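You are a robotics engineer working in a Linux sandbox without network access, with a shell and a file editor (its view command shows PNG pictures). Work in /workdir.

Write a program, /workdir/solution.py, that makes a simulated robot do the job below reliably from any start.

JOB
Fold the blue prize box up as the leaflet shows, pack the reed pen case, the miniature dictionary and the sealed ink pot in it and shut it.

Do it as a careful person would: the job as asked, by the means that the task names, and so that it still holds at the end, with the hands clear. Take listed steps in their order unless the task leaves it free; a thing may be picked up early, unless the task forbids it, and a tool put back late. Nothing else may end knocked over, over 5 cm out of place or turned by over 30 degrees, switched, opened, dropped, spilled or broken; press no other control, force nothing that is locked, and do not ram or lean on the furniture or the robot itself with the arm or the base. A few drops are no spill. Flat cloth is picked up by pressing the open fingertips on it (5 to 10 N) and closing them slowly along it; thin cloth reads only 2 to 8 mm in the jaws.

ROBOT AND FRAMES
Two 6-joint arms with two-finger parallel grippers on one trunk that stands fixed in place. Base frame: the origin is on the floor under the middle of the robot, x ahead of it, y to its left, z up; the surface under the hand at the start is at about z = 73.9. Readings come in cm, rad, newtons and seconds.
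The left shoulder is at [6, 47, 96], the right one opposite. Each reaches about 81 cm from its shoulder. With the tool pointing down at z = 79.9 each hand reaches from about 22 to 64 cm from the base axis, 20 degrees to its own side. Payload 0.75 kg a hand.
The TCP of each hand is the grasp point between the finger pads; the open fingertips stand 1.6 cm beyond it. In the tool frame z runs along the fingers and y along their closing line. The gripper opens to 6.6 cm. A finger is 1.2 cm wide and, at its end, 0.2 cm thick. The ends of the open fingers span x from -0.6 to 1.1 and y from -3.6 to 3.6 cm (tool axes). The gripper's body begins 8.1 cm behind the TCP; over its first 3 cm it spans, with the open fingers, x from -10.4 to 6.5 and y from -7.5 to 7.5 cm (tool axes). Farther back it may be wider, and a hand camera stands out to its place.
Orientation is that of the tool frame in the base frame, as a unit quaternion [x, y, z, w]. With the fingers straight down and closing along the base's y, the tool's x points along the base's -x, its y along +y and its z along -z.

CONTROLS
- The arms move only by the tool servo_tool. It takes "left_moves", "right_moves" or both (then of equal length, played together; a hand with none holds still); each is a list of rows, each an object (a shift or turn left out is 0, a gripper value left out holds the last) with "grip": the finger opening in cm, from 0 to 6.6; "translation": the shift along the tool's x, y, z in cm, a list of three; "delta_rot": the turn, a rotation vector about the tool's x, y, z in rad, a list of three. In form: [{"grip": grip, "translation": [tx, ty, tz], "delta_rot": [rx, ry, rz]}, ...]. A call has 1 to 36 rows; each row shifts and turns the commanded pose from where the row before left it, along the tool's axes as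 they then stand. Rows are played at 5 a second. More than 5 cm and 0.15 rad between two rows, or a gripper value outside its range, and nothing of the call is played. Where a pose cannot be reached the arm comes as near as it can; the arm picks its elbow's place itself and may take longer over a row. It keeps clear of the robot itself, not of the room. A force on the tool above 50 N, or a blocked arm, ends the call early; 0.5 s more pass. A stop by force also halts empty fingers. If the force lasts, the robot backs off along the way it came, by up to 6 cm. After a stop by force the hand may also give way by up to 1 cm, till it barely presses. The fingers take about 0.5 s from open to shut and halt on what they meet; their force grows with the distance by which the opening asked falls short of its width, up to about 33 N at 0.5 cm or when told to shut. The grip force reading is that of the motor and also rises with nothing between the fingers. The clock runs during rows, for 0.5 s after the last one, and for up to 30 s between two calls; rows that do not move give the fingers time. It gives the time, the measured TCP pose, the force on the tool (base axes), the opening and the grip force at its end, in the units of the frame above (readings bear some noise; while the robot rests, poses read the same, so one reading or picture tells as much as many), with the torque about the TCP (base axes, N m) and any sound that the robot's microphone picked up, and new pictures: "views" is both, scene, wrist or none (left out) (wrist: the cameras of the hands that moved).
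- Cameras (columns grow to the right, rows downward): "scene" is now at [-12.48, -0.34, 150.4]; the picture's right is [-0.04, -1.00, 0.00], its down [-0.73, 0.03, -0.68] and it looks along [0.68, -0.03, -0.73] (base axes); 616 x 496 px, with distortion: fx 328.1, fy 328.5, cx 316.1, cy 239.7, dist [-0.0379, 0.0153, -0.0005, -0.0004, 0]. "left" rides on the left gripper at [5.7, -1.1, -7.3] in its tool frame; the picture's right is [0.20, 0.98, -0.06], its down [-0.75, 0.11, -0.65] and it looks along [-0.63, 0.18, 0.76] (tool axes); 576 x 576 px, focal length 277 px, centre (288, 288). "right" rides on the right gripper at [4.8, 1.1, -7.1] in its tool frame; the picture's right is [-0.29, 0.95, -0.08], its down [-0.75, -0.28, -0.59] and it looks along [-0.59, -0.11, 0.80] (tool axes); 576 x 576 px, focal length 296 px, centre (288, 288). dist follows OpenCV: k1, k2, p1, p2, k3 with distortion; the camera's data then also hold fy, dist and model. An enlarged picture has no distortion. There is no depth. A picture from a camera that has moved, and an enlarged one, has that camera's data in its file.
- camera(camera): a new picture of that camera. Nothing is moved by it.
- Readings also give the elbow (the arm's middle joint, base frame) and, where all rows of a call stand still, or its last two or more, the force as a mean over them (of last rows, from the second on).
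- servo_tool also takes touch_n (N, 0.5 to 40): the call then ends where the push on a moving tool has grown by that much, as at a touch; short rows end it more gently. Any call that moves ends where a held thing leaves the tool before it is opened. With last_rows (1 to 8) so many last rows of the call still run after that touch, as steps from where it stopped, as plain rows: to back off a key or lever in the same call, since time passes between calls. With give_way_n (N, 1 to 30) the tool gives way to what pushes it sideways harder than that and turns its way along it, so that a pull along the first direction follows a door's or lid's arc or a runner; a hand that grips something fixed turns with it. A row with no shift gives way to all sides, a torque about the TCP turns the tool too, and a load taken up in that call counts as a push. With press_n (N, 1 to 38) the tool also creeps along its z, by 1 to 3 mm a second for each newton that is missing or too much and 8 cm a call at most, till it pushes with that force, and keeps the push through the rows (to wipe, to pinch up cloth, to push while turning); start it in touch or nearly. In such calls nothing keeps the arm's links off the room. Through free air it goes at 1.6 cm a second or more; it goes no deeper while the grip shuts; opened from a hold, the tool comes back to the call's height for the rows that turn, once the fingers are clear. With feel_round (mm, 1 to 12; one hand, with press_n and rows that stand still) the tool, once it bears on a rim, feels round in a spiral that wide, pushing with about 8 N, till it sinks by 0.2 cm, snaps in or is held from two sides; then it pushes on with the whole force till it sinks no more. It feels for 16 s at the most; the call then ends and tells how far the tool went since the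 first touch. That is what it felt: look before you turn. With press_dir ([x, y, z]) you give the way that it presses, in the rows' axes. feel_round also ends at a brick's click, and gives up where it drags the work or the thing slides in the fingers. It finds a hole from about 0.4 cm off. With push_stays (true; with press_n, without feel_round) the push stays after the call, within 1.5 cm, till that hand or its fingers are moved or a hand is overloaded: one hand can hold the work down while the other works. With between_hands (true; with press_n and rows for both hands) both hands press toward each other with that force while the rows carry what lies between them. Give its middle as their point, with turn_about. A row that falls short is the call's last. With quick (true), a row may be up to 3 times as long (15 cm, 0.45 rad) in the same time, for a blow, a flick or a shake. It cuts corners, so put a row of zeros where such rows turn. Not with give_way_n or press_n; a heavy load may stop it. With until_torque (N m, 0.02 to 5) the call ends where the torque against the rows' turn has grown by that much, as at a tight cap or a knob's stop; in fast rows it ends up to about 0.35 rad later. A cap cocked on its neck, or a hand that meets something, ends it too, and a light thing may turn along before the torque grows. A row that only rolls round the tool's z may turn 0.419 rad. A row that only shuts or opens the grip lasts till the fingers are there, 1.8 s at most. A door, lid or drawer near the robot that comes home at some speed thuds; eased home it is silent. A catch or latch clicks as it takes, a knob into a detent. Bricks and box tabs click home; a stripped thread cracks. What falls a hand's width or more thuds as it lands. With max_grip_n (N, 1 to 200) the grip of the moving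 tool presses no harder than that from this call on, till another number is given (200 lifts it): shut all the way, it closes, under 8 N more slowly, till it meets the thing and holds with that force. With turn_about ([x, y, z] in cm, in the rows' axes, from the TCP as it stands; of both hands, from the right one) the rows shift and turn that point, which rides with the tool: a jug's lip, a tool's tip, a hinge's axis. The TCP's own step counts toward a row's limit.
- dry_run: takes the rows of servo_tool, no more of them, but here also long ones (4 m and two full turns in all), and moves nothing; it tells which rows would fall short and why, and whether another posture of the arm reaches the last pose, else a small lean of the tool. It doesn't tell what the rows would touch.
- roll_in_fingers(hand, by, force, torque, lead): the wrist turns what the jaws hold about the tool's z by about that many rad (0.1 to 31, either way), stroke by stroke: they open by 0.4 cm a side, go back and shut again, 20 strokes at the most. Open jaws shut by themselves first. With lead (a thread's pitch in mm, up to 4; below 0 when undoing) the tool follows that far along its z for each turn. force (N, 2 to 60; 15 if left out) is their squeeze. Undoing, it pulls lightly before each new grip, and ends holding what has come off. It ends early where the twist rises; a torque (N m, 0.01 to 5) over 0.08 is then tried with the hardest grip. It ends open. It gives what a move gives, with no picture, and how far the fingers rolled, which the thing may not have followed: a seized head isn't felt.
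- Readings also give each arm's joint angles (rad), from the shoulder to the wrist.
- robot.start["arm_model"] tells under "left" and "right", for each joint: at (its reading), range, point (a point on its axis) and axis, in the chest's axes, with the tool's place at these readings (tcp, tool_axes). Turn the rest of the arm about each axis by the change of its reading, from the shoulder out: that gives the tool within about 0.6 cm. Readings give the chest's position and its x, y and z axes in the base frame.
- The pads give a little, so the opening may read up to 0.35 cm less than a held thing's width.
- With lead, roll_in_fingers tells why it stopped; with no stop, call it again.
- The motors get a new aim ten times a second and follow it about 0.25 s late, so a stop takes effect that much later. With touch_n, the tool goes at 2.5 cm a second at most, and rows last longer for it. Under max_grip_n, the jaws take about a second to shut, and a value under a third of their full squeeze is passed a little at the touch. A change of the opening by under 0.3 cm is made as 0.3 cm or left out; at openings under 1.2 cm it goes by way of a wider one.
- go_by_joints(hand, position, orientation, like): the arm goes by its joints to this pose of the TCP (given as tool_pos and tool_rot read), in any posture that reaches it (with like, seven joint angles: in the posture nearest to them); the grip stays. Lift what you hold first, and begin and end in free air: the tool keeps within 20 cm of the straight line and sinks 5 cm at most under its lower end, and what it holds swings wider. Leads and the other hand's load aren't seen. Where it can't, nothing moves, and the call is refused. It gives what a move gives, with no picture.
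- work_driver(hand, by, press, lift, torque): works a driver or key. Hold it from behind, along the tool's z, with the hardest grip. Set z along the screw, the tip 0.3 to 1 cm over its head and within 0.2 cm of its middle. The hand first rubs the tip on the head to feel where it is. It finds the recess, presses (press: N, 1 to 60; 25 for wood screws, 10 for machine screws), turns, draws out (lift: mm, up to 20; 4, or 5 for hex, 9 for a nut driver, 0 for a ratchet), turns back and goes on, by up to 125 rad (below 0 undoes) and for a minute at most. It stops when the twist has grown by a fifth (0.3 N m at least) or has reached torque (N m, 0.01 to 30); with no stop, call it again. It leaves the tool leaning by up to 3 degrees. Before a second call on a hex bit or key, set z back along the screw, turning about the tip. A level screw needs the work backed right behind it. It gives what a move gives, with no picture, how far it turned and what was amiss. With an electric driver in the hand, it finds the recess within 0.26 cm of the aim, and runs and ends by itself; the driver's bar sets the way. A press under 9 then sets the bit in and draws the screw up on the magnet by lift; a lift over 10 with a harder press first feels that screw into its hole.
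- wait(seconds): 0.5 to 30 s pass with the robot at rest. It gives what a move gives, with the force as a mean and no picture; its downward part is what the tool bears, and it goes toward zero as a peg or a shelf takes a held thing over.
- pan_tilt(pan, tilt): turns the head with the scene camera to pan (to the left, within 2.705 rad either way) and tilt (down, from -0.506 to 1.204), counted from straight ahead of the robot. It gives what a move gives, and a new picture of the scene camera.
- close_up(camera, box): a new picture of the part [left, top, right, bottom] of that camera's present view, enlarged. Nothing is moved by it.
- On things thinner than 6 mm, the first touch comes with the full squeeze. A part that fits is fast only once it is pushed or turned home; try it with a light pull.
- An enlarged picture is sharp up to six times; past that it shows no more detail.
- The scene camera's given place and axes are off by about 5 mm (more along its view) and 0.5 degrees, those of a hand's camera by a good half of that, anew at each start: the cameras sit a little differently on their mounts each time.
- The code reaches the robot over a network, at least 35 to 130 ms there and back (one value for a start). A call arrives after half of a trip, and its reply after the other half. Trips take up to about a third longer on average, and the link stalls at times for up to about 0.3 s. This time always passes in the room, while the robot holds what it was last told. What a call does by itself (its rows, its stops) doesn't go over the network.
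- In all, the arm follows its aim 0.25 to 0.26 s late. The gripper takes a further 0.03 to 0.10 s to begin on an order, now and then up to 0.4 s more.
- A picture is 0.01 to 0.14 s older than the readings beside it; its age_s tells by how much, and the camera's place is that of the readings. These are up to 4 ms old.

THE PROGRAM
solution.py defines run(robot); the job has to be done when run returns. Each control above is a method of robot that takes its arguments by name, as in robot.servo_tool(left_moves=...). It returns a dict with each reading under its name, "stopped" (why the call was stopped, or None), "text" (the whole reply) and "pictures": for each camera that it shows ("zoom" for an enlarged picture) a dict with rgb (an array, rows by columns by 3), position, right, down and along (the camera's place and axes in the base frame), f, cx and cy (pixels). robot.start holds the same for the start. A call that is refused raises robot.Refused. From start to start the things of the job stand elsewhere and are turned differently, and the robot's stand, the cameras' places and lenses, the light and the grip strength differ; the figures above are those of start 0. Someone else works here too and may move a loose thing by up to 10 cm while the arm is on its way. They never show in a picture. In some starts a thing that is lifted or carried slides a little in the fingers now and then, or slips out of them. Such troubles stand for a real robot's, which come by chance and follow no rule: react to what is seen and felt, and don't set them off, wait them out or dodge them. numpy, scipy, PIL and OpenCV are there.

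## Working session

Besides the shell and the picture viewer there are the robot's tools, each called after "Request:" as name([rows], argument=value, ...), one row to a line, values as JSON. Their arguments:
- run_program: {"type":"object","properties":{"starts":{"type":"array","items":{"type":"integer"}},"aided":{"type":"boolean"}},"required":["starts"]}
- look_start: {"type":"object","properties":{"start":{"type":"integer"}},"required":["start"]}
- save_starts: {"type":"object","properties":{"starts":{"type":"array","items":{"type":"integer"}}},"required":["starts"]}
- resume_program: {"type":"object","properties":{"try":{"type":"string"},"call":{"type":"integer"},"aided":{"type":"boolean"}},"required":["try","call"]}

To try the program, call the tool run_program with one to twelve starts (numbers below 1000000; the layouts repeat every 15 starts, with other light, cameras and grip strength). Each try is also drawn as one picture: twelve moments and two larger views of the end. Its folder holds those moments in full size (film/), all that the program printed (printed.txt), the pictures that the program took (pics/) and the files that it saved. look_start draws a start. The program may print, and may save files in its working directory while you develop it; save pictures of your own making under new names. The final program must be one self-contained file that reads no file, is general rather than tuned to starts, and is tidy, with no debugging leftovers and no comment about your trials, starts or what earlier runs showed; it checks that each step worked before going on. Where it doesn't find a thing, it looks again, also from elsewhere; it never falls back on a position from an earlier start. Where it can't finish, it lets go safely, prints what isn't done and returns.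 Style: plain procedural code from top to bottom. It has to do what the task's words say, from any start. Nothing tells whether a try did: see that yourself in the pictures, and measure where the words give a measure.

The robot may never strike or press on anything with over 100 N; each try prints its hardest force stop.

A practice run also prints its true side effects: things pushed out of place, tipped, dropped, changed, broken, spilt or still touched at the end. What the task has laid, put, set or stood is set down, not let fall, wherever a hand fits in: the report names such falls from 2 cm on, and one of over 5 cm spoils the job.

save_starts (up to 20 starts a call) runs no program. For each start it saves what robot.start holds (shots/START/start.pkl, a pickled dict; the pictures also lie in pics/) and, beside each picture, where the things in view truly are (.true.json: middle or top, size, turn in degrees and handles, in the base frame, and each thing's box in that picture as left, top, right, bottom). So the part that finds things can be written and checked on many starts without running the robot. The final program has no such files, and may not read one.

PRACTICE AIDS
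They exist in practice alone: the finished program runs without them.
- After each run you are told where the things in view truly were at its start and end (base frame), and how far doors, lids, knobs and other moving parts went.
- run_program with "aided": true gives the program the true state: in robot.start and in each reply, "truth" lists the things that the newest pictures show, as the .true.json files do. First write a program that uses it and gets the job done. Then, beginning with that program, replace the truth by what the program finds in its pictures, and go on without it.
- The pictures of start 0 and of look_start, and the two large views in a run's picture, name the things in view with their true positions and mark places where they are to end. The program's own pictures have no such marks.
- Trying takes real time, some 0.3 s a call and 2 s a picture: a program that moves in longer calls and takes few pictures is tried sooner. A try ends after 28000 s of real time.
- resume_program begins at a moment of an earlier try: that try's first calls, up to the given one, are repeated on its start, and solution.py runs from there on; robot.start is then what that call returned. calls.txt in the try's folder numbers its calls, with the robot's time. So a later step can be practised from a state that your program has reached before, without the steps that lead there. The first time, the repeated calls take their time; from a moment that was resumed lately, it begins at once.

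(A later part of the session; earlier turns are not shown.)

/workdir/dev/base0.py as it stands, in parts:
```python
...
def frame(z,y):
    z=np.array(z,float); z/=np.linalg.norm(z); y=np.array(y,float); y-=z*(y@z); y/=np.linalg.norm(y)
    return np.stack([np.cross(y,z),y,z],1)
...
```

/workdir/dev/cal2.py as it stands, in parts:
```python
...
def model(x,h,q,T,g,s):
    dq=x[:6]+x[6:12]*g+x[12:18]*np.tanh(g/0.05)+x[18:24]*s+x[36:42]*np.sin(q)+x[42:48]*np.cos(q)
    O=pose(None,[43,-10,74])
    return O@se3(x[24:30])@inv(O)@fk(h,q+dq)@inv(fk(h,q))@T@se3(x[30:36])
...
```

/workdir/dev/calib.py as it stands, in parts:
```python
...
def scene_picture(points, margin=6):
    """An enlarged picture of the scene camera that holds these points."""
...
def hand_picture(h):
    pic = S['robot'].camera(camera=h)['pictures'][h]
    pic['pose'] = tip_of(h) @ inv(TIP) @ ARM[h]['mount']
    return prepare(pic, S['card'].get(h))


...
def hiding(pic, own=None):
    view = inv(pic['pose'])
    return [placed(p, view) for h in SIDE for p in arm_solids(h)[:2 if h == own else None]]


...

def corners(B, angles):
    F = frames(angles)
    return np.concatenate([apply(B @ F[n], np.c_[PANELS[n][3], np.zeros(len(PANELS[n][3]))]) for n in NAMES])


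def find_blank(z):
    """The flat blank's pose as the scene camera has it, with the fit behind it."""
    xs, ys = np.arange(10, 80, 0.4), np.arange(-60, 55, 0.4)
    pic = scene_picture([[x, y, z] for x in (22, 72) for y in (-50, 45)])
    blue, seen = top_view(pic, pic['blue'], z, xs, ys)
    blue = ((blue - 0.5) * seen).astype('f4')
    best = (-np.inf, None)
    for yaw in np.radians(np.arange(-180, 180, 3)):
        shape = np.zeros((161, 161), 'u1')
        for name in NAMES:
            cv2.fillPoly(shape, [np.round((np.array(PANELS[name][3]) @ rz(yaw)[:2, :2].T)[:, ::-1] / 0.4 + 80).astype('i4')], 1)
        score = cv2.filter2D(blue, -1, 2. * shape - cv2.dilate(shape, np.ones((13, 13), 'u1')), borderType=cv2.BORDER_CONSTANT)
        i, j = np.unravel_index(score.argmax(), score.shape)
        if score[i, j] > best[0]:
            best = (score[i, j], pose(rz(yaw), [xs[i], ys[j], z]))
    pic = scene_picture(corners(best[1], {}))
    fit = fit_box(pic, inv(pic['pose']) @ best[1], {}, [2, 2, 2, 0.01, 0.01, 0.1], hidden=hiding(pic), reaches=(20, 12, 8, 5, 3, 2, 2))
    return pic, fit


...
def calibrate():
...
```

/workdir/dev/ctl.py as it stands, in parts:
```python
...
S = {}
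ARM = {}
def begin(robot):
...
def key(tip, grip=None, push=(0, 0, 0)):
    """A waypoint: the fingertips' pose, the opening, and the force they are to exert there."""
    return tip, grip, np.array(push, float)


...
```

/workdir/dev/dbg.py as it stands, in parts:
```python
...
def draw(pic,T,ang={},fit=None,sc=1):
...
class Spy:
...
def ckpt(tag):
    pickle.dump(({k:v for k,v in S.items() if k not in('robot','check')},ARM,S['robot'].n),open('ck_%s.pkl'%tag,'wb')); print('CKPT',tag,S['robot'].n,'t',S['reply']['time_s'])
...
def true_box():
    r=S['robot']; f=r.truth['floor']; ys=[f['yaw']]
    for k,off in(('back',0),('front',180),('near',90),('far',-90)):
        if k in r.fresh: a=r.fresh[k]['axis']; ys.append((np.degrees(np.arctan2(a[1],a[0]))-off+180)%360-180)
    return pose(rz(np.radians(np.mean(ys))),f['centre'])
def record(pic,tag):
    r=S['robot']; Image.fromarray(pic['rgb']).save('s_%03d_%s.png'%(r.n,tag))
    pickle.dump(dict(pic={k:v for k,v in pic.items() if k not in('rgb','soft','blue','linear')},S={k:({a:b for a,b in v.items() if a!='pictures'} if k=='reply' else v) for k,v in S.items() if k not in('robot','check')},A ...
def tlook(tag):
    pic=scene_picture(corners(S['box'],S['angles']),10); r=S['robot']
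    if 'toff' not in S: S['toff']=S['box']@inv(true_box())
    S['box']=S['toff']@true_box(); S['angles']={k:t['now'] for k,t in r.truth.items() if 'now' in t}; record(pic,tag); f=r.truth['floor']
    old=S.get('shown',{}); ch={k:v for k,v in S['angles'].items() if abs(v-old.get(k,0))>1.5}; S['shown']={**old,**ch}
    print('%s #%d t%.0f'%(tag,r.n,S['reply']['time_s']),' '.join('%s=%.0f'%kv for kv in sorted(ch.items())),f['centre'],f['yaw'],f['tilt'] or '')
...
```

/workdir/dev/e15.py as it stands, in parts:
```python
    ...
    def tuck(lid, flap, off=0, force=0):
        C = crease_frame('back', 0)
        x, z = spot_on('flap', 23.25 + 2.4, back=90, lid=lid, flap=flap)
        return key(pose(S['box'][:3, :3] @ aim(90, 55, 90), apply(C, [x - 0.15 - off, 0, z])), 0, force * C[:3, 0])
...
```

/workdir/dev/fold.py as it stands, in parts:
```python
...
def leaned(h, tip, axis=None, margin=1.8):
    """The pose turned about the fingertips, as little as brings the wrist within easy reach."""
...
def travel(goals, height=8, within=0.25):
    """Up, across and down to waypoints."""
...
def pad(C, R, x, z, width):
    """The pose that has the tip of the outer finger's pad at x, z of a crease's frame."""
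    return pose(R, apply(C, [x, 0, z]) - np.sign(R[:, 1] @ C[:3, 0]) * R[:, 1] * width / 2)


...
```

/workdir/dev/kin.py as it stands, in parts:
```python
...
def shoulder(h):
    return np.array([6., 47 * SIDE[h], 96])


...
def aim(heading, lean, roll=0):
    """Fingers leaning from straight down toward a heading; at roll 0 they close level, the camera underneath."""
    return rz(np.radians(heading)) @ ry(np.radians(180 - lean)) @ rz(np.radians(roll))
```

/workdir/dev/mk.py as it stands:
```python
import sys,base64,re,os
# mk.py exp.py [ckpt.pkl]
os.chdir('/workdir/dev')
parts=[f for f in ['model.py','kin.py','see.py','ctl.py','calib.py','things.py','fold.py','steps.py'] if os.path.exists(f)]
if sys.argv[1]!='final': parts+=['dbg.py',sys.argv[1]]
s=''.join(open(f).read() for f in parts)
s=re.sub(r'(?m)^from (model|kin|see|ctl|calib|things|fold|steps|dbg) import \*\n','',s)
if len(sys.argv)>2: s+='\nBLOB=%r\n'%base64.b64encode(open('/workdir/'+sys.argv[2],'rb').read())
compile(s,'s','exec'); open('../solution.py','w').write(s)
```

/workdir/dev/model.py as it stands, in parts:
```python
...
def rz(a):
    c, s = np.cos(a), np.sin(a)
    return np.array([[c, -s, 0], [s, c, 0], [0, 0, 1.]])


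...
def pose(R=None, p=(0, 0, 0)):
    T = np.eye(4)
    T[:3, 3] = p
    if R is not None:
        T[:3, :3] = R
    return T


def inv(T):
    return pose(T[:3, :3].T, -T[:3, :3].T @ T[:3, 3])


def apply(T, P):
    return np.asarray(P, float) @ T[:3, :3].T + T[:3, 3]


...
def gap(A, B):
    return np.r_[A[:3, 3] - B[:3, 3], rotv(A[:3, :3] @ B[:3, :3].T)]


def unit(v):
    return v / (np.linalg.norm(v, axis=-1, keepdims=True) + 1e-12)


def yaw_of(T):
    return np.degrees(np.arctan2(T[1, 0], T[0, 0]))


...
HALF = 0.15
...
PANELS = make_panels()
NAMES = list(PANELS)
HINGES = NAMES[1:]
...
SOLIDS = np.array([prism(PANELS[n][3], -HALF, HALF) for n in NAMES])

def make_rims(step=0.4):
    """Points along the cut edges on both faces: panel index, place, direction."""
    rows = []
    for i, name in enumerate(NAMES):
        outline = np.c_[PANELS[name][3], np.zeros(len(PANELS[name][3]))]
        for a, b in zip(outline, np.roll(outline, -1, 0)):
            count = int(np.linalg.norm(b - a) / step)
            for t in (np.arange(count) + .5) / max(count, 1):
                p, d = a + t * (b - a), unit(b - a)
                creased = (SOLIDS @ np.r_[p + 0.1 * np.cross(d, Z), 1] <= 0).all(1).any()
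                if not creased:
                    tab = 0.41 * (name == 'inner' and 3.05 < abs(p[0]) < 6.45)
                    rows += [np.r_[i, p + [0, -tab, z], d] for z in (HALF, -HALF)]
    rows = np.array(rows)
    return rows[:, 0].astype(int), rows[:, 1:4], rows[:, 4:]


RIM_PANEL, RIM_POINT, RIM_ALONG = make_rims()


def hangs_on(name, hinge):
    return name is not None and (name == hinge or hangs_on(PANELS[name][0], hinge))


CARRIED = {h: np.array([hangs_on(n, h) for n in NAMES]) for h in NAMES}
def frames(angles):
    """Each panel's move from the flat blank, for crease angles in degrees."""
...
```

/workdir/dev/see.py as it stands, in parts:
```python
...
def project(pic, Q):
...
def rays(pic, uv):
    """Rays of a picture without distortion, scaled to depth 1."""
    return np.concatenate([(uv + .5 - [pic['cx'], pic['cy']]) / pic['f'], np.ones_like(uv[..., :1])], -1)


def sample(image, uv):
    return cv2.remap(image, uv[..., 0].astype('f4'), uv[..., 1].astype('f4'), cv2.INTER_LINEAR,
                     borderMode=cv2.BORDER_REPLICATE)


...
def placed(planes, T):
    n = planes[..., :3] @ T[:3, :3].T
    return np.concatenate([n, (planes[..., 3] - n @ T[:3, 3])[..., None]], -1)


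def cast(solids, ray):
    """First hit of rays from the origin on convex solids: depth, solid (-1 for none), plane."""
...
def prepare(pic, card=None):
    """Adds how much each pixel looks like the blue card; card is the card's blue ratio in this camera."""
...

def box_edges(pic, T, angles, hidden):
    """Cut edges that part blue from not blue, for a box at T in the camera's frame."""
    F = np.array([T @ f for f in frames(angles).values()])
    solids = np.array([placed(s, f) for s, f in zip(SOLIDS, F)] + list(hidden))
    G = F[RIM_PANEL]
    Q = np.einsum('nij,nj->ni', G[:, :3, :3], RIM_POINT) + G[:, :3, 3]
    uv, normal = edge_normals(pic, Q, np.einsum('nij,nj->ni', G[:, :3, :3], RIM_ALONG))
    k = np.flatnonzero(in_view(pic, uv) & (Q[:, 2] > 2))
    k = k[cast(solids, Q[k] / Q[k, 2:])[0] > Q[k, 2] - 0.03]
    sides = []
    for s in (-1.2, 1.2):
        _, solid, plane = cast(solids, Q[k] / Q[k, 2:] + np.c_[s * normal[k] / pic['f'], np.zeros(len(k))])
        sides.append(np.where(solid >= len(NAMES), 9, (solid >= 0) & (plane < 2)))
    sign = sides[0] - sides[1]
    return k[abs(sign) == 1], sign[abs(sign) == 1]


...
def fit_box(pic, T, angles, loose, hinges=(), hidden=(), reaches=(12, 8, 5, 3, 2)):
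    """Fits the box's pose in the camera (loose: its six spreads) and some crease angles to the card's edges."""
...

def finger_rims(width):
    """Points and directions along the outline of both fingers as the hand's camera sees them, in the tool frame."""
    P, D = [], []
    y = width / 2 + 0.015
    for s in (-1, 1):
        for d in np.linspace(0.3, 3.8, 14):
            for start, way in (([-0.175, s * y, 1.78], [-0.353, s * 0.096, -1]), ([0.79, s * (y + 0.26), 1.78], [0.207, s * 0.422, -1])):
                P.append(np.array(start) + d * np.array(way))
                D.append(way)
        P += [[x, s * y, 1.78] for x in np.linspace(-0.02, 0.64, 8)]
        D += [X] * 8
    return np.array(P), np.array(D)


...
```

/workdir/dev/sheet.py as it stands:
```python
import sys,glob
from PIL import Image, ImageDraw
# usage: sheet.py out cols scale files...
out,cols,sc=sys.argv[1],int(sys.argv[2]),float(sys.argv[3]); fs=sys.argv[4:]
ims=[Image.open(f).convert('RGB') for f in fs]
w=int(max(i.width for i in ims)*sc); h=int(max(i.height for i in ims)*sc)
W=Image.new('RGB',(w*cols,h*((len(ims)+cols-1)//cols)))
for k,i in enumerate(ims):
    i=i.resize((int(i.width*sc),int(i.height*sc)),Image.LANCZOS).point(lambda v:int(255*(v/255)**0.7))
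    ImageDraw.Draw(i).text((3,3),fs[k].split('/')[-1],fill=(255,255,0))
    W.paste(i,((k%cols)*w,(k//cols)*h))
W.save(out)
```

```bash
cd /workdir
python3 - <<'EOF'
import pickle,glob,json
import numpy as np
last=None
for r in ('023','030','037','043'):
    for f in sorted(glob.glob('runs/%s_start0/s_*.pkl'%r)):
        d=pickle.load(open(f,'rb')); t=d['fresh'].get('reed pen case')
        if t and t['centre']!=last: print(f,t['centre'],t['yaw']); last=t['centre']
for s in range(15):
    d={t['name']:t for t in json.load(open('shots/%d/pics/000_scene.true.json'%s))['things']}
    print(s,' | '.join('%s %s %s %.0f'%(k.split()[-1][:4],d[k]['centre'][:2],d[k].get('size') if 'box' not in k else '',d[k]['yaw']) for k in ('blue prize box','reed pen case','miniature dictionary','sealed ink pot') if k in d), [k for k in d if 'box' not in k and k not in('reed pen case','miniature dictionary','sealed ink pot')])
EOF
ls runs/044_start0/film; python3 dev/sheet.py view/a.png 3 0.8 runs/044_start0/s_283_in.png runs/044_start0/s_285_flap.png runs/044_start0/s_297_end.png
```

```text
runs/023_start0/s_037_moved.pkl [42.8, 24.4, 75.0] -2.0
runs/043_start0/s_267_half.pkl [43.3, 16.4, 75.0] 10.0
0 box [42.5, -12.3]  2 | case [42.8, 24.4] [13.8, 2.8, 2.2] -2 | dict [56.5, -37.8] [5.5, 8.4, 2.4] -62 | pot [36.2, -35.0] [4.1, 4.1, 3.3] -133 []
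1 box [43.0, -15.3]  -11 | case [52.8, 30.1] [13.8, 2.8, 2.2] -13 | dict [60.3, -39.3] [5.1, 7.8, 2.7] -96 | pot [45.2, -38.2] [4.1, 4.1, 3.3] -104 []
2 box [44.9, -3.7]  -10 | case [47.9, 38.5] [13.8, 2.8, 2.2] 14 | dict [58.4, -27.9] [5.3, 8.2, 2.8] -91 | pot [38.2, -31.2] [4.1, 4.1, 3.4] -74 []
3 box [44.5, -13.6]  8 | case [46.8, 25.6] [13.8, 2.8, 2.2] 26 | dict [60.0, -43.0] [5.3, 8.1, 2.6] -70 | pot [43.0, -34.9] [3.9, 3.9, 3.4] -120 []
4 box [43.6, -11.6]  26 | case [57.6, 34.9] [13.8, 2.8, 2.2] 16 | dict [52.2, -32.3] [5.3, 8.1, 2.8] -94 | pot [42.1, -37.6] [3.6, 3.6, 3.1] -116 []
5 box [46.7, -11.1]  5 | case [50.6, 27.3] [13.8, 2.8, 2.2] -39 | dict [51.7, -36.5] [4.9, 7.5, 2.5] -123 | pot [39.5, -40.1] [4.0, 4.0, 3.3] -124 []
6 box [40.3, -6.4]  4 | case [40.1, 31.8] [13.8, 2.8, 2.2] 10 | dict [50.1, -36.1] [5.1, 7.9, 2.8] -127 | pot [54.5, -25.7] [3.9, 3.9, 3.5] -128 []
7 box [44.2, -18.8]  4 | case [47.4, 19.0] [13.8, 2.8, 2.2] 10 | dict [53.6, -39.7] [4.9, 7.4, 2.6] -66 | pot [45.1, -41.8] [3.8, 3.8, 3.3] -88 []
8 box [47.6, -10.0]  17 | case [47.5, 34.0] [13.8, 2.8, 2.2] -17 | dict [66.7, -18.4] [4.9, 7.6, 2.7] -54 | pot [54.6, -28.8] [4.0, 4.0, 3.1] -79 []
9 box [49.0, -7.7]  4 | case [56.9, 27.8] [13.8, 2.8, 2.2] -32 | dict [56.7, -33.8] [5.5, 8.4, 2.6] -91 | pot [30.9, -35.5] [3.6, 3.6, 3.1] -85 []
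10 box [42.3, -16.5]  -9 | case [52.0, 20.1] [13.8, 2.8, 2.2] -10 | dict [60.5, -35.7] [5.1, 7.8, 2.6] -59 | pot [34.9, -35.2] [3.9, 3.9, 3.1] -122 []
11 box [39.3, -10.8]  -1 | case [55.5, 33.7] [13.8, 2.8, 2.2] -16 | dict [52.6, -32.3] [4.9, 7.5, 2.5] -119 | pot [35.8, -39.3] [4.0, 4.0, 3.1] -78 []
12 box [43.8, -19.6]  -2 | case [56.4, 27.9] [13.8, 2.8, 2.2] -46 | dict [46.6, -39.7] [5.4, 8.3, 2.4] -80 | pot [36.0, -38.6] [3.8, 3.8, 3.2] -124 []
13 box [37.5, -15.6]  -1 | case [50.6, 20.1] [13.8, 2.8, 2.2] -26 | dict [44.6, -38.6] [5.3, 8.1, 2.6] -111 | pot [32.4, -35.3] [3.6, 3.6, 3.5] -62 []
14 box [45.2, 6.4]  16 | case [38.4, 48.3] [13.8, 2.8, 2.2] -32 | dict [61.3, -4.9] [4.7, 7.3, 2.6] -68 | pot [40.0, -21.0] [4.0, 4.0, 3.5] -70 []
00_456s.png
01_481s.png
02_481s.png
03_507s.png
04_535s.png
05_535s.png
06_566s.png
07_566s.png
08_599s.png
09_632s.png
10_632s.png
11_662s.png
```

View /workdir/view/a.png

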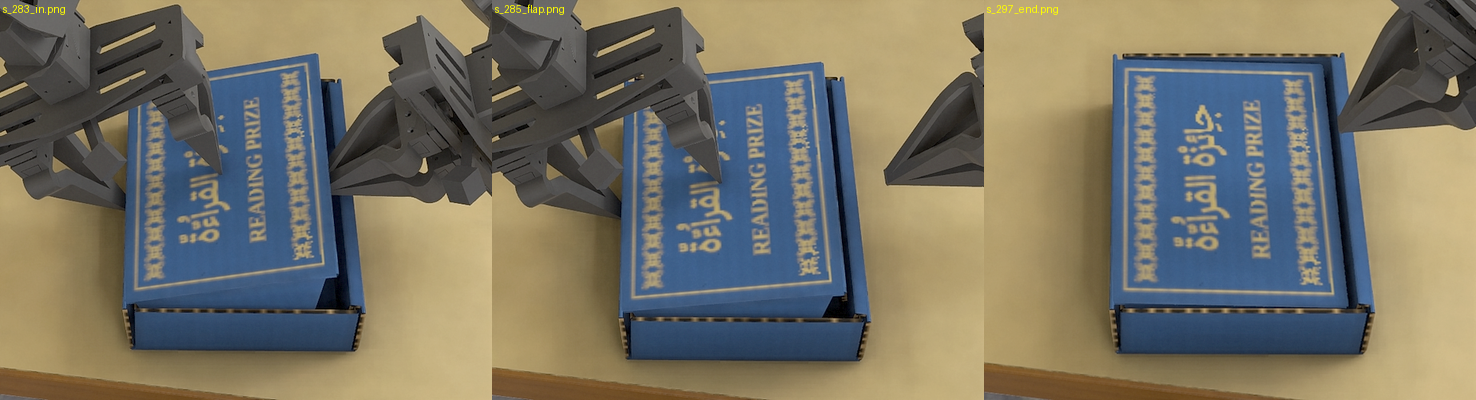

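```bash
cd /workdir && python3 dev/sheet.py view/a.png 3 0.6 runs/044_start0/film/00_456s.png runs/044_start0/film/03_507s.png runs/044_start0/film/04_535s.png runs/044_start0/film/05_535s.png runs/044_start0/film/06_566s.png runs/044_start0/film/08_599s.png; python3 - <<'EOF'
import pickle,glob
for r in ('030','037','043'):
    print(r,[(f[-20:].split('s_')[-1][:3],pickle.load(open(f,'rb'))['fresh']['reed pen case']['centre'][1]) for f in sorted(glob.glob('/workdir/runs/%s_start0/s_*.pkl'%r)) if 'reed pen case' in pickle.load(open(f,'rb'))['fresh']])
EOF
```

```text
030 [('068', 24.4), ('070', 24.4), ('081', 24.4), ('083', 24.4), ('090', 24.4), ('092', 24.4), ('100', 24.4), ('102', 24.4), ('107', 24.4), ('115', 24.4), ('117', 24.4), ('123', 24.4), ('125', 24.4), ('128', 24.4), ('135', 24.4), ('138', 24.4), ('142', 24.4), ('150', 24.4), ('152', 24.4), ('155', 24.4), ('157', 24.4), ('159', 24.4), ('161', 24.4), ('163', 24.4), ('165', 24.4), ('168', 24.4)]
037 [('157', 24.4), ('159', 24.4), ('162', 24.4), ('165', 24.4), ('172', 24.4), ('176', 24.4), ('179', 24.4), ('187', 24.4), ('190', 24.4), ('198', 24.4), ('201', 24.4), ('208', 24.4), ('216', 24.4), ('218', 24.4), ('226', 24.4), ('228', 24.4), ('237', 24.4), ('239', 24.4), ('242', 24.4)]
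043 [('218', 24.4), ('220', 24.4), ('228', 24.4), ('230', 24.4), ('237', 24.4), ('239', 24.4), ('242', 24.4), ('248', 24.4), ('254', 24.4), ('257', 24.4), ('262', 24.4), ('267', 16.4), ('269', 16.4), ('271', 16.4), ('275', 16.4), ('277', 16.4), ('279', 16.4), ('281', 16.4), ('284', 16.4), ('287', 16.4), ('289', 16.4), ('291', 16.4)]
```

View /workdir/view/a.png

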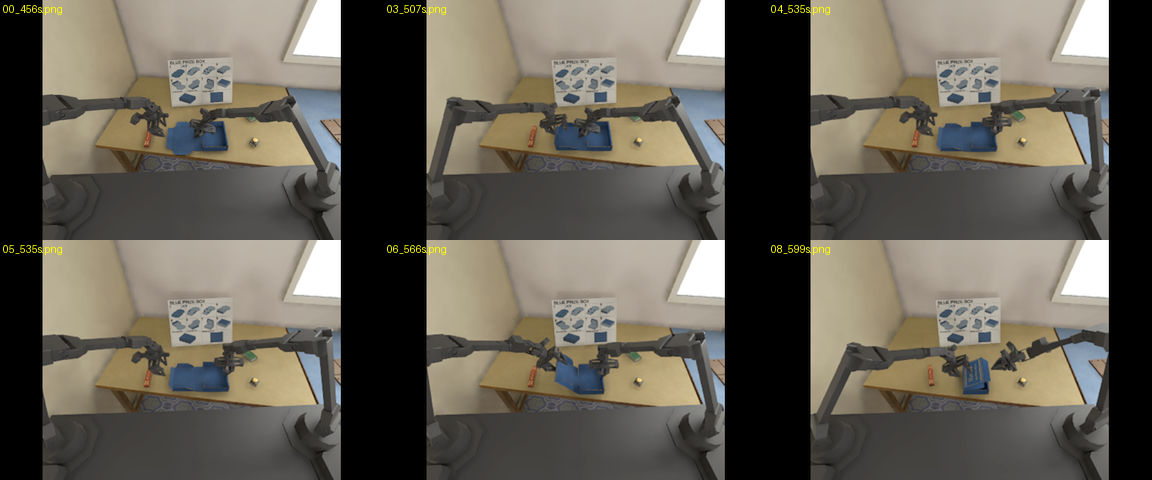

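```bash
cd /workdir && cp -r dev dev_bak1 && python3 - <<'EOF'
import re
s=open('dev/model.py').read()
a=s.index('def make_rims'); b=s.index('def hangs_on')
s=s[:a]+'''def make_rims(step=0.4):
    """Points along the panels' borders on both faces (panel, place, direction), and which planes of SOLIDS are blue."""
    rows, blue = [], np.ones(SOLIDS.shape[:2], bool)
    for i, name in enumerate(NAMES):
        outline = np.c_[PANELS[name][3], np.zeros(len(PANELS[name][3]))]
        for j, (a, b) in enumerate(zip(outline, np.roll(outline, -1, 0))):
            count, d = int(np.linalg.norm(b - a) / step), unit(b - a)
            blue[i, j + 2] = (SOLIDS @ np.r_[(a + b) / 2 + 0.1 * np.cross(d, Z), 1] <= 0).all(1).any()
            for t in (np.arange(count) + .5) / max(count, 1):
                p = a + t * (b - a)
                tab = 0.41 * (name == 'inner' and p[1] < -15 and 3.05 < abs(p[0]) < 6.45)
                rows += [np.r_[i, p + [0, -tab, z], d] for z in (HALF, -HALF)]
    rows = np.array(rows)
    return rows[:, 0].astype(int), rows[:, 1:4], rows[:, 4:], blue


RIM_PANEL, RIM_POINT, RIM_ALONG, BLUE = make_rims()


'''+s[b:]
open('dev/model.py','w').write(s)
s=open('dev/see.py').read()
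s=s.replace('''def box_edges(pic, T, angles, hidden):
    """Cut edges that part blue from not blue, for a box at T in the camera's frame."""
    F = np.array([T @ f for f in frames(angles).values()])
    solids = np.array([placed(s, f) for s, f in zip(SOLIDS, F)] + list(hidden))
    G = F[RIM_PANEL]
''','''def box_solids(T, angles):
    return np.array([placed(s, T @ f) for s, f in zip(SOLIDS, frames(angles).values())])


def box_edges(pic, T, angles, hidden):
    """Edges that part blue from not blue, for a box at T in the camera's frame."""
    solids = np.array([*box_solids(T, angles), *hidden])
    G = np.array([T @ f for f in frames(angles).values()])[RIM_PANEL]
''').replace("(solid >= 0) & (plane < 2)))","(solid >= 0) & BLUE[solid % len(NAMES), plane]))")
s=s.replace('''def finger_rims(''','''def pixel_grid(pic, stride, around=None):
    """Pixels at a stride, all over the picture or round some points of the camera's frame."""
    low, high = np.zeros(2), np.array(pic['rgb'].shape[1::-1]) - 1
    if around is not None:
        uv = np.clip(project(pic, around), low, high)
        low, high = uv.min(0), uv.max(0)
    return np.stack(np.meshgrid(*(np.arange(a, b + 1, stride) for a, b in zip(low, high))), -1)


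def search_pose(pic, B, angles, hidden, turns):
    """The box slid and turned on the table to where its blue covers the picture's best."""
    view, uv = inv(pic['pose']), pixel_grid(pic, 4)
    ray = rays(pic, uv).reshape(-1, 3)
    blue = (sample(cv2.blur(pic['blue'], (3, 3)), uv) - 0.5) * (cast(np.array(hidden), ray)[1] < 0).reshape(uv.shape[:2])
    middle, best = project(pic, (view @ B)[:3, 3]), (-np.inf, B)
    for turn in turns:
        turned = B @ pose(rz(np.radians(turn)))
        _, solid, plane = cast(box_solids(view @ turned, angles), ray)
        shape = ((solid >= 0) & BLUE[solid, plane]).reshape(blue.shape)
        score = cv2.matchTemplate(np.pad(blue, 40).astype('f4'), shape.astype('f4'), cv2.TM_CCORR)
        _, top, _, shift = cv2.minMaxLoc(score)
        if top > best[0]:
            best = (top, pose(turned[:3, :3], on_level(pic, middle + 4 * (np.array(shift) - 40), B[2, 3])))
    return best[1]


def search_angle(pic, T, angles, hidden, hinge, low, high):
    """The crease's angle at which the box's blue covers the picture's best."""
    moving = CARRIED[hinge]
    tries = [{**angles, hinge: a} for a in np.arange(low, high + 1, 2.)]
    names = [n for n, m in zip(NAMES, moving) if m]
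    uv = pixel_grid(pic, 2.5, np.concatenate([corners(T, a, names) for a in tries[::3] + tries[-1:]]))
    ray, blue = rays(pic, uv).reshape(-1, 3), sample(pic['blue'], uv).ravel() - 0.6
    behind, solid, plane = cast(box_solids(T, angles)[~moving], ray)
    rest = (solid >= 0) & BLUE[~moving][solid, plane]
    blue *= cast(np.array(hidden), ray)[1] < 0
    scores = []
    for a in tries:
        depth, solid, plane = cast(box_solids(T, a)[moving], ray)
        scores.append(blue @ np.where(depth < behind, BLUE[moving][solid, plane], rest) - 0.05 * abs(a[hinge] - angles.get(hinge, 0)))
    return tries[np.argmax(scores)]


def finger_rims(''')
s=s.replace('''def sample(image''','''def on_level(pic, uv, z):
    ray = rays(pic, uv) @ pic['pose'][:3, :3].T
    return pic['pose'][:3, 3] + ray * (z - pic['pose'][2, 3]) / ray[..., 2:]


def sample(image''')
open('dev/see.py','w').write(s)
s=open('dev/calib.py').read()
a=s.index('def corners'); b=s.index('def find_blank')
s=s[:a]+s[b:]
open('dev/calib.py','w').write(s)
open('dev/model.py','a').write('''def corners(B, angles, names=NAMES):
    F = frames(angles)
    return np.concatenate([apply(B @ F[n], np.c_[PANELS[n][3], np.zeros(len(PANELS[n][3]))]) for n in names])


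''')
EOF
cat > dev/tl.py <<'EOF'
# offline test of box tracking on recorded pictures
import sys,glob,time; sys.path.insert(0,'/workdir/dev')
from dbg import *
from multiprocessing import Pool
def load(f):
    d=pickle.load(open(f,'rb')); S.clear(); S.update(d['S']); ARM.update(d['ARM'])
    pic=dict(d['pic'],rgb=np.array(Image.open(f[:-3]+'png'))); return prepare(pic,pic['card']),d
def track(pic,B,angles,ranges):
    hidden,view=hiding(pic),inv(pic['pose'])
    B=search_pose(pic,B,angles,hidden,range(-9,10,3))
    loose=[2,2,.01,.001,.001,.1]
    fit=fit_box(pic,view@B,angles,loose,hidden=hidden,reaches=(12,7,4,2))
    for h,(a,b) in ranges.items(): angles=search_angle(pic,fit['T'],angles,hidden,h,a,b)
    return fit_box(pic,fit['T'],angles,loose,HINGES,hidden,reaches=(8,5,3,2,2))
def one(f):
    cv2.setNumThreads(1)
    pic,d=load(f); rng=np.random.default_rng(len(f)+int(f.split('s_')[-1][:3])); B,A=S['box'],S['angles']
    g=B@pose(rz(np.radians(rng.uniform(-5,5))),[*rng.uniform(-2.5,2.5,2),0])
    a={k:v+rng.normal()*3*(abs(v)>3) for k,v in A.items()}
    bent=[k for k in A if A[k]>8 and k not in('top','inner','front') and not(k.endswith('fe') and A['front']>60)]
    r={}
    if bent: k=rng.choice(bent); a[k]=rng.uniform(10,100); r={k:(0,120)}
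    t=time.time(); fit=track(pic,g,a,r); t=time.time()-t
    e=inv(B)@pic['pose']@fit['T']
    Image.fromarray(draw(pic,fit['T'],fit['angles'],fit)).save('/tmp/tl_%s_%s.png'%(f.split('/')[1][:3],f.split('s_')[-1][:3]))
    return '%s %-14s %5.2f %5.2f %4.1f n%d %.2f %s %s'%(f.split('/')[1][:3],f.split('/s_')[-1][:-4],e[0,3],e[1,3],yaw_of(e),fit['count'],fit['share'],''.join(r),' '.join('%s %.0f/%.0f'%(k,v,A.get(k,0)) for k,v in fit['angles'].items() if abs(v-A.get(k,0))>2.5))
if __name__=='__main__':
    fs=[f for p in sys.argv[1:] for f in sorted(glob.glob(p)) if 'held' not in f and 'rolled' not in f]
    t=time.time()
    with Pool(4) as p: print('\n'.join(p.map(one,fs)))
    print(time.time()-t,len(fs))
EOF
nproc; OMP_NUM_THREADS=1 python3 dev/tl.py 'runs/023*/s_0[3-6]*.pkl' 'runs/030*/s_*.pkl' 'runs/037*/s_*.pkl' 'runs/043*/s_2[3-7]*.pkl' 'runs/044*/s_2[89]*.pkl'
```

```text
2
023 037_moved      -0.02 -0.01 -0.1 n327 0.92  
023 048_free       -0.03  0.07 -0.1 n369 0.87 far 
023 057_free       -0.02  0.08 -0.1 n269 0.88 far 
023 061_hold       -0.04 -0.02 -0.2 n270 0.87 near flap -3/0
023 068_free        0.05  0.02 -0.2 n240 0.99 far 
030 070_free        0.02  0.04 -0.1 n246 0.96 near 
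030 083_free        0.04 -0.00 -0.1 n326 0.96 far far_be -7/-10 inner 3/-0
030 092_free        0.03  0.01  0.0 n297 0.97 near_fe far_be -13/-10 flap -4/0
030 102_free        0.11 -0.01 -0.0 n336 0.94 far far_be -7/-10 inner 3/-0 top 3/-0 front -3/0
030 107_hold        0.08  0.02 -0.1 n440 0.97 near_fe 
030 117_free        0.07 -0.01 -0.2 n335 0.94 near_be 
030 125_free        0.07  0.09 -0.2 n383 0.93 far_be 
030 128_ears        0.07  0.05 -0.3 n445 0.93 near inner 3/0
030 138_free        0.05 -0.00 -0.3 n389 0.94 near_fe inner 15/19 top 4/1
030 142_hold        0.03  0.02 -0.4 n374 0.95 far_be far_be 32/87 inner 15/19 top 6/1
030 152_free        0.02  0.03 -0.3 n294 0.94 near_fe top 4/10
030 155_flat        0.02  0.02 -0.2 n294 0.88 near_be far_be 84/87 inner 53/48 near_fe 106/109 far_fe 104/108
030 157_roll        0.03  0.06 -0.2 n271 0.89 near inner 55/50 near_fe 106/109
030 159_roll        0.08 -0.00 -0.1 n268 0.91 near near_fe 107/104
030 161_roll        0.08  0.06 -0.1 n257 0.93 far_be far_be 94/87 inner 119/110 top 35/37 near_fe 89/92
030 163_squeezed    0.03  0.11 -0.1 n258 0.94 near inner 132/124 top 29/33
030 165_free        0.02  0.10 -0.1 n289 0.92 far_be inner 59/68 top 37/24 front 50/53 near_fe 83/87
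030 168_front       0.03  0.06  0.0 n502 0.94 far inner 61/68 top 33/24
037 157_roll        0.05  0.05 -0.2 n261 0.93 near_be top 60/71 far_fe 84/90
037 159_squeezed    0.04  0.06 -0.1 n262 0.95 far inner 121/115 top 57/65 far_be 91/87
037 162_rocked      0.04  0.03 -0.4 n335 0.95 far inner 104/100 top 86/80
037 165_front       0.05  0.03 -0.4 n393 0.95 far top 83/79 far_fe 92/90
037 172_moved       0.07  0.04 -0.2 n408 0.95 near_be inner 108/102 top 87/77 far_fe 85/90 near_fe 81/90
037 179_free        0.04  0.02  0.0 n396 0.92 far_be inner 106/102 top 50/77 far_fe 93/90 lid 3/0
037 190_free        0.09  0.06 -0.0 n450 0.95 near inner 111/102 top 58/77
037 201_free        0.01  0.04 -0.3 n274 0.95 far inner 114/102 top 56/77 near_fe 93/90
037 208_hold        0.04  0.03 -0.2 n349 0.95 near_wing inner 107/102 top 52/77
037 218_free        0.05  0.03  0.1 n291 0.94 far_be top 83/77 far_be 34/87 far 94/89
037 228_free        0.02  0.06 -0.3 n289 0.93 far_wing inner 109/102 top 58/77 far 84/89 near_fe 93/90
037 239_free        0.07  0.08 -0.0 n316 0.91 far top 87/77 far_be 92/87 far 28/89 far_fe 87/90
037 242_rims        0.02  0.08 -0.4 n482 0.91 near inner 116/102 top 54/77 far_fe 97/90 near_fe 86/90
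043 230_free        0.03  0.14  0.1 n273 0.80 far_wing inner 107/102 top 57/77
043 239_free        0.01  0.04 -0.3 n278 0.72 near back 3/-0 lid -3/0 far 92/89 near 56/89 top 58/77
043 242_rims        0.09  0.03 -0.1 n441 0.81 far far 128/89 inner 113/102 top 58/77
043 248_tipped     -0.04 -0.88 -5.4 n240 0.64 far_wing near_be 88/85 flap 54/58 far_wing 74/86 top 82/77 far_be 78/87
043 254_under       0.04 -0.00 -0.4 n378 0.95 far_wing inner 106/104 top 81/77 near_fe 84/90
043 262_back        0.04  0.07 -0.2 n368 0.88 near flap 61/58 inner 109/102 near_fe 84/90
043 267_half        0.11 -0.02 -0.3 n158 0.77 near_wing lid 41/38 near_be 86/90 flap 64/57 near_wing 48/87 inner 98/102 front 96/90 near_fe 92/90
043 269_let go      0.05 -0.04  0.0 n284 0.84 far_be near_be 87/90 inner 106/102 top 45/76 near_fe 93/90 far_be 32/87
043 271_wings       0.06 -0.05 -0.1 n206 0.84 lid near_be 93/90 near_wing 94/87 far 93/89 inner 97/102 far_be 90/87
043 275_pushed      0.10 -0.04  0.1 n186 0.82 far_wing near_be 85/90 far_wing 72/86 top 80/76
043 277_in         -0.02  0.09 -0.1 n198 0.82 near_be near_wing 90/87 top 83/76
043 279_flap        0.10 -0.90 -0.1 n129 0.48 back back 115/91 lid 76/81 near_be 93/90 flap 67/58 near_wing 96/87 far 81/89 inner 109/102 near_fe 83/90
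044 281_pushed      0.07  0.09 -0.2 n196 0.86 far near_fe 81/90 near_wing 93/87 far_wing 90/86 far 116/89
044 283_in          0.07  0.19 -0.2 n165 0.87 back near_be 86/89 flap 133/125 near_fe 86/90 far_wing 90/87 top 79/76
044 285_flap        0.03  0.38 -0.1 n153 0.65 back back 94/86 lid 94/84 flap 87/91 near_fe 83/90 far_wing 82/87 inner 100/102 front 85/90
044 287_down        0.06  0.12  0.2 n185 0.70 flap near_be 95/89 flap 56/85 near_wing 84/88 inner 108/102
044 290_pressed     0.06  0.07  0.2 n158 0.78 near_be near_be 84/89 flap 91/85 near_wing 80/88 far_wing 83/88 top 86/76 inner 109/102
044 293_left off    0.07  0.07 -0.3 n177 0.68 far_wing near_be 86/89 flap 89/85 near_wing 85/88 far_wing 66/88 top 88/76 inner 107/102
044 295_free        0.08 -0.05 -0.3 n190 0.71 flap near_be 83/89 flap 56/85 near_wing 78/88 inner 95/102 front 95/90
044 297_end         0.06  0.12 -0.3 n188 0.68 near_wing lid 90/95 flap 88/85 near_wing 72/88 top 85/76 inner 97/102
13.43234896659851 56
```

```bash
cd /workdir && python3 - <<'EOF'
import sys; sys.path.insert(0,'dev')
from tl import *
for f in ('runs/043_start0/s_242_rims.pkl','runs/037_start0/s_242_rims.pkl','runs/044_start0/s_297_end.pkl'):
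    pic,d=load(f); print(pic['card'],pic['f'],pic['rgb'].shape); Image.fromarray((pic['blue']*255).astype('u1')).convert('RGB').save('/tmp/b_%s.png'%f[5:8])
EOF
python3 dev/sheet.py view/a.png 3 0.9 /tmp/tl_043_242.png /tmp/tl_030_142.png /tmp/tl_044_297.png /tmp/b_043.png /tmp/b_037.png /tmp/b_044.png
```

```text
0.38623422 1225.7 (500, 616, 3)
0.38623422 1469.5 (500, 616, 3)
0.38623422 1946.9 (500, 616, 3)
```

View /workdir/view/a.png

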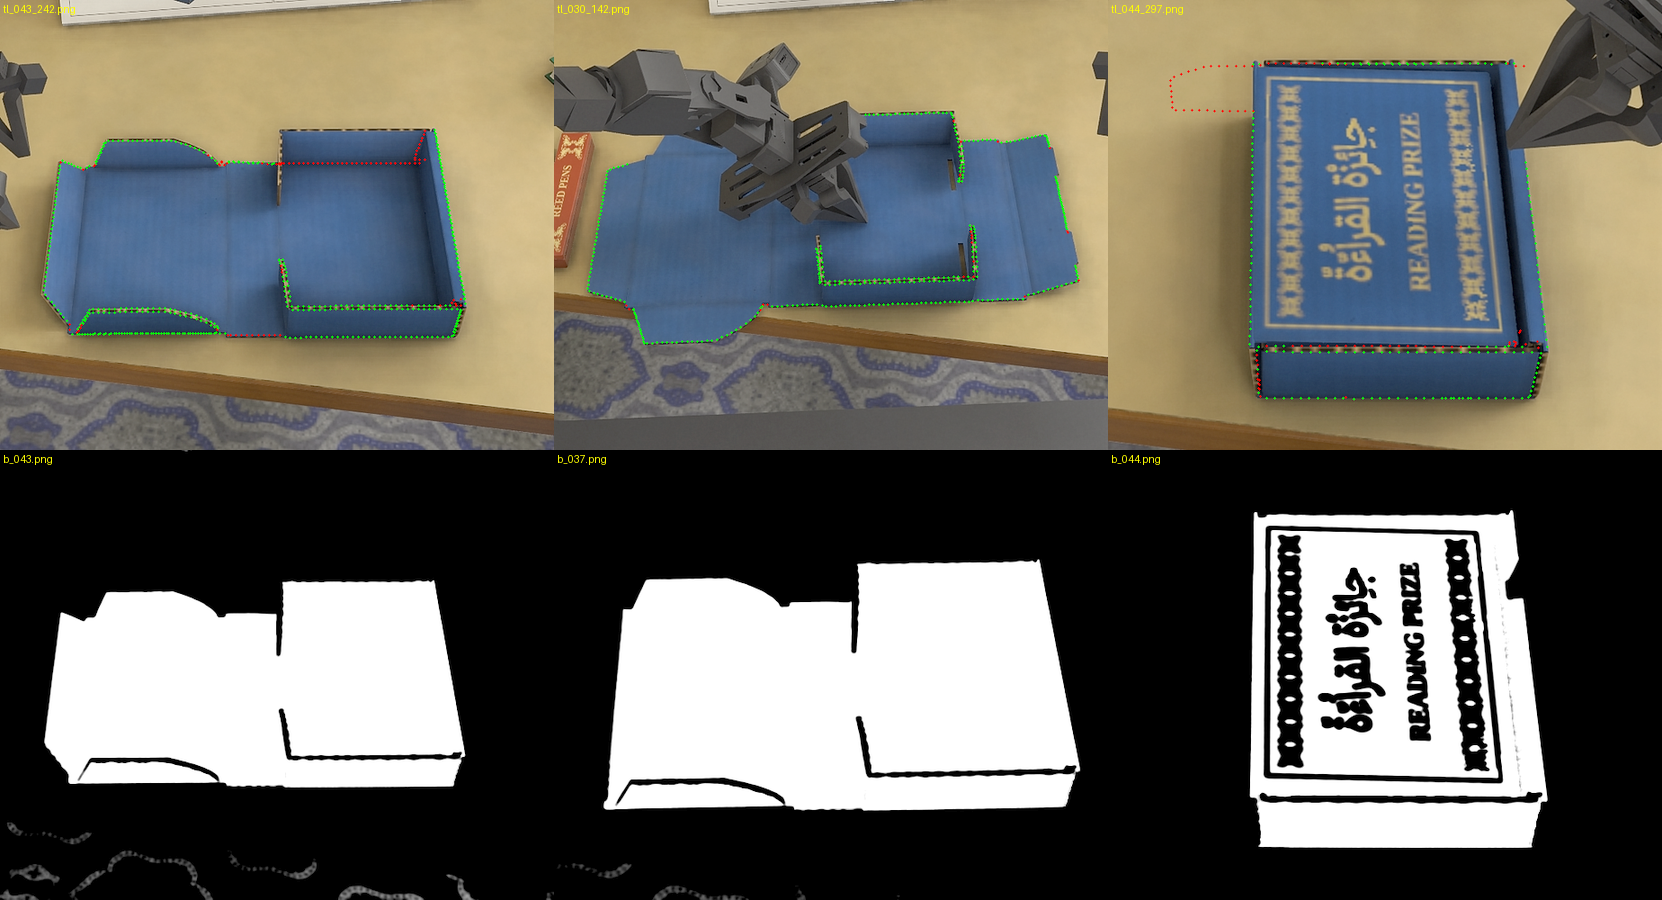

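```bash
cd /workdir && python3 - <<'EOF'
from PIL import Image
W=Image.new('RGB',(5*400,3*220))
for s in range(15):
    W.paste(Image.open('shots/%d/pics/000_scene.png'%s).crop((40,110,600,418)).resize((400,220),Image.LANCZOS),(s%5*400,s//5*220))
W.save('view/a.png')
EOF
cat > dev/e16.py <<'EOF'
def run(robot):
    begin(Spy(robot)); calibrate(); tlook('cal'); print(gap(S['box'],true_box())); ckpt('cal')
    z=S['box'][2,3]
    for s in (1,-1): record(scene_picture([[x,s*y,z] for x in (24,75) for y in (-5,58)]),'half')
    T=dict(S['robot'].truth)
    for n,h in (('reed pen case','left'),('miniature dictionary','right'),('sealed ink pot','right')):
        p=apply(S['toff'],T[n]['centre']); record(scene_picture([p]),'z'+n.split()[-1])
    for n,h in (('reed pen case','left'),('miniature dictionary','right'),('sealed ink pot','right')):
        p=apply(S['toff'],T[n]['centre']); d=p-shoulder(h); a=np.degrees(np.arctan2(d[1],d[0])); per=90 if 'pot' in n else 180
        yaw=T[n]['yaw']+90*('dict' in n); yaw=a+(yaw-a+per/2)%per-per/2
        tip=pose(aim(yaw,0),p+6*Z); tip=leaned(h,tip,tip[:3,1])
        travel({h:key(tip,6.6)},height=12); record(hand_picture(h),'h'+n.split()[-1])
EOF
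python3 dev/mk.py e16.py
```

```text
(no output)
```

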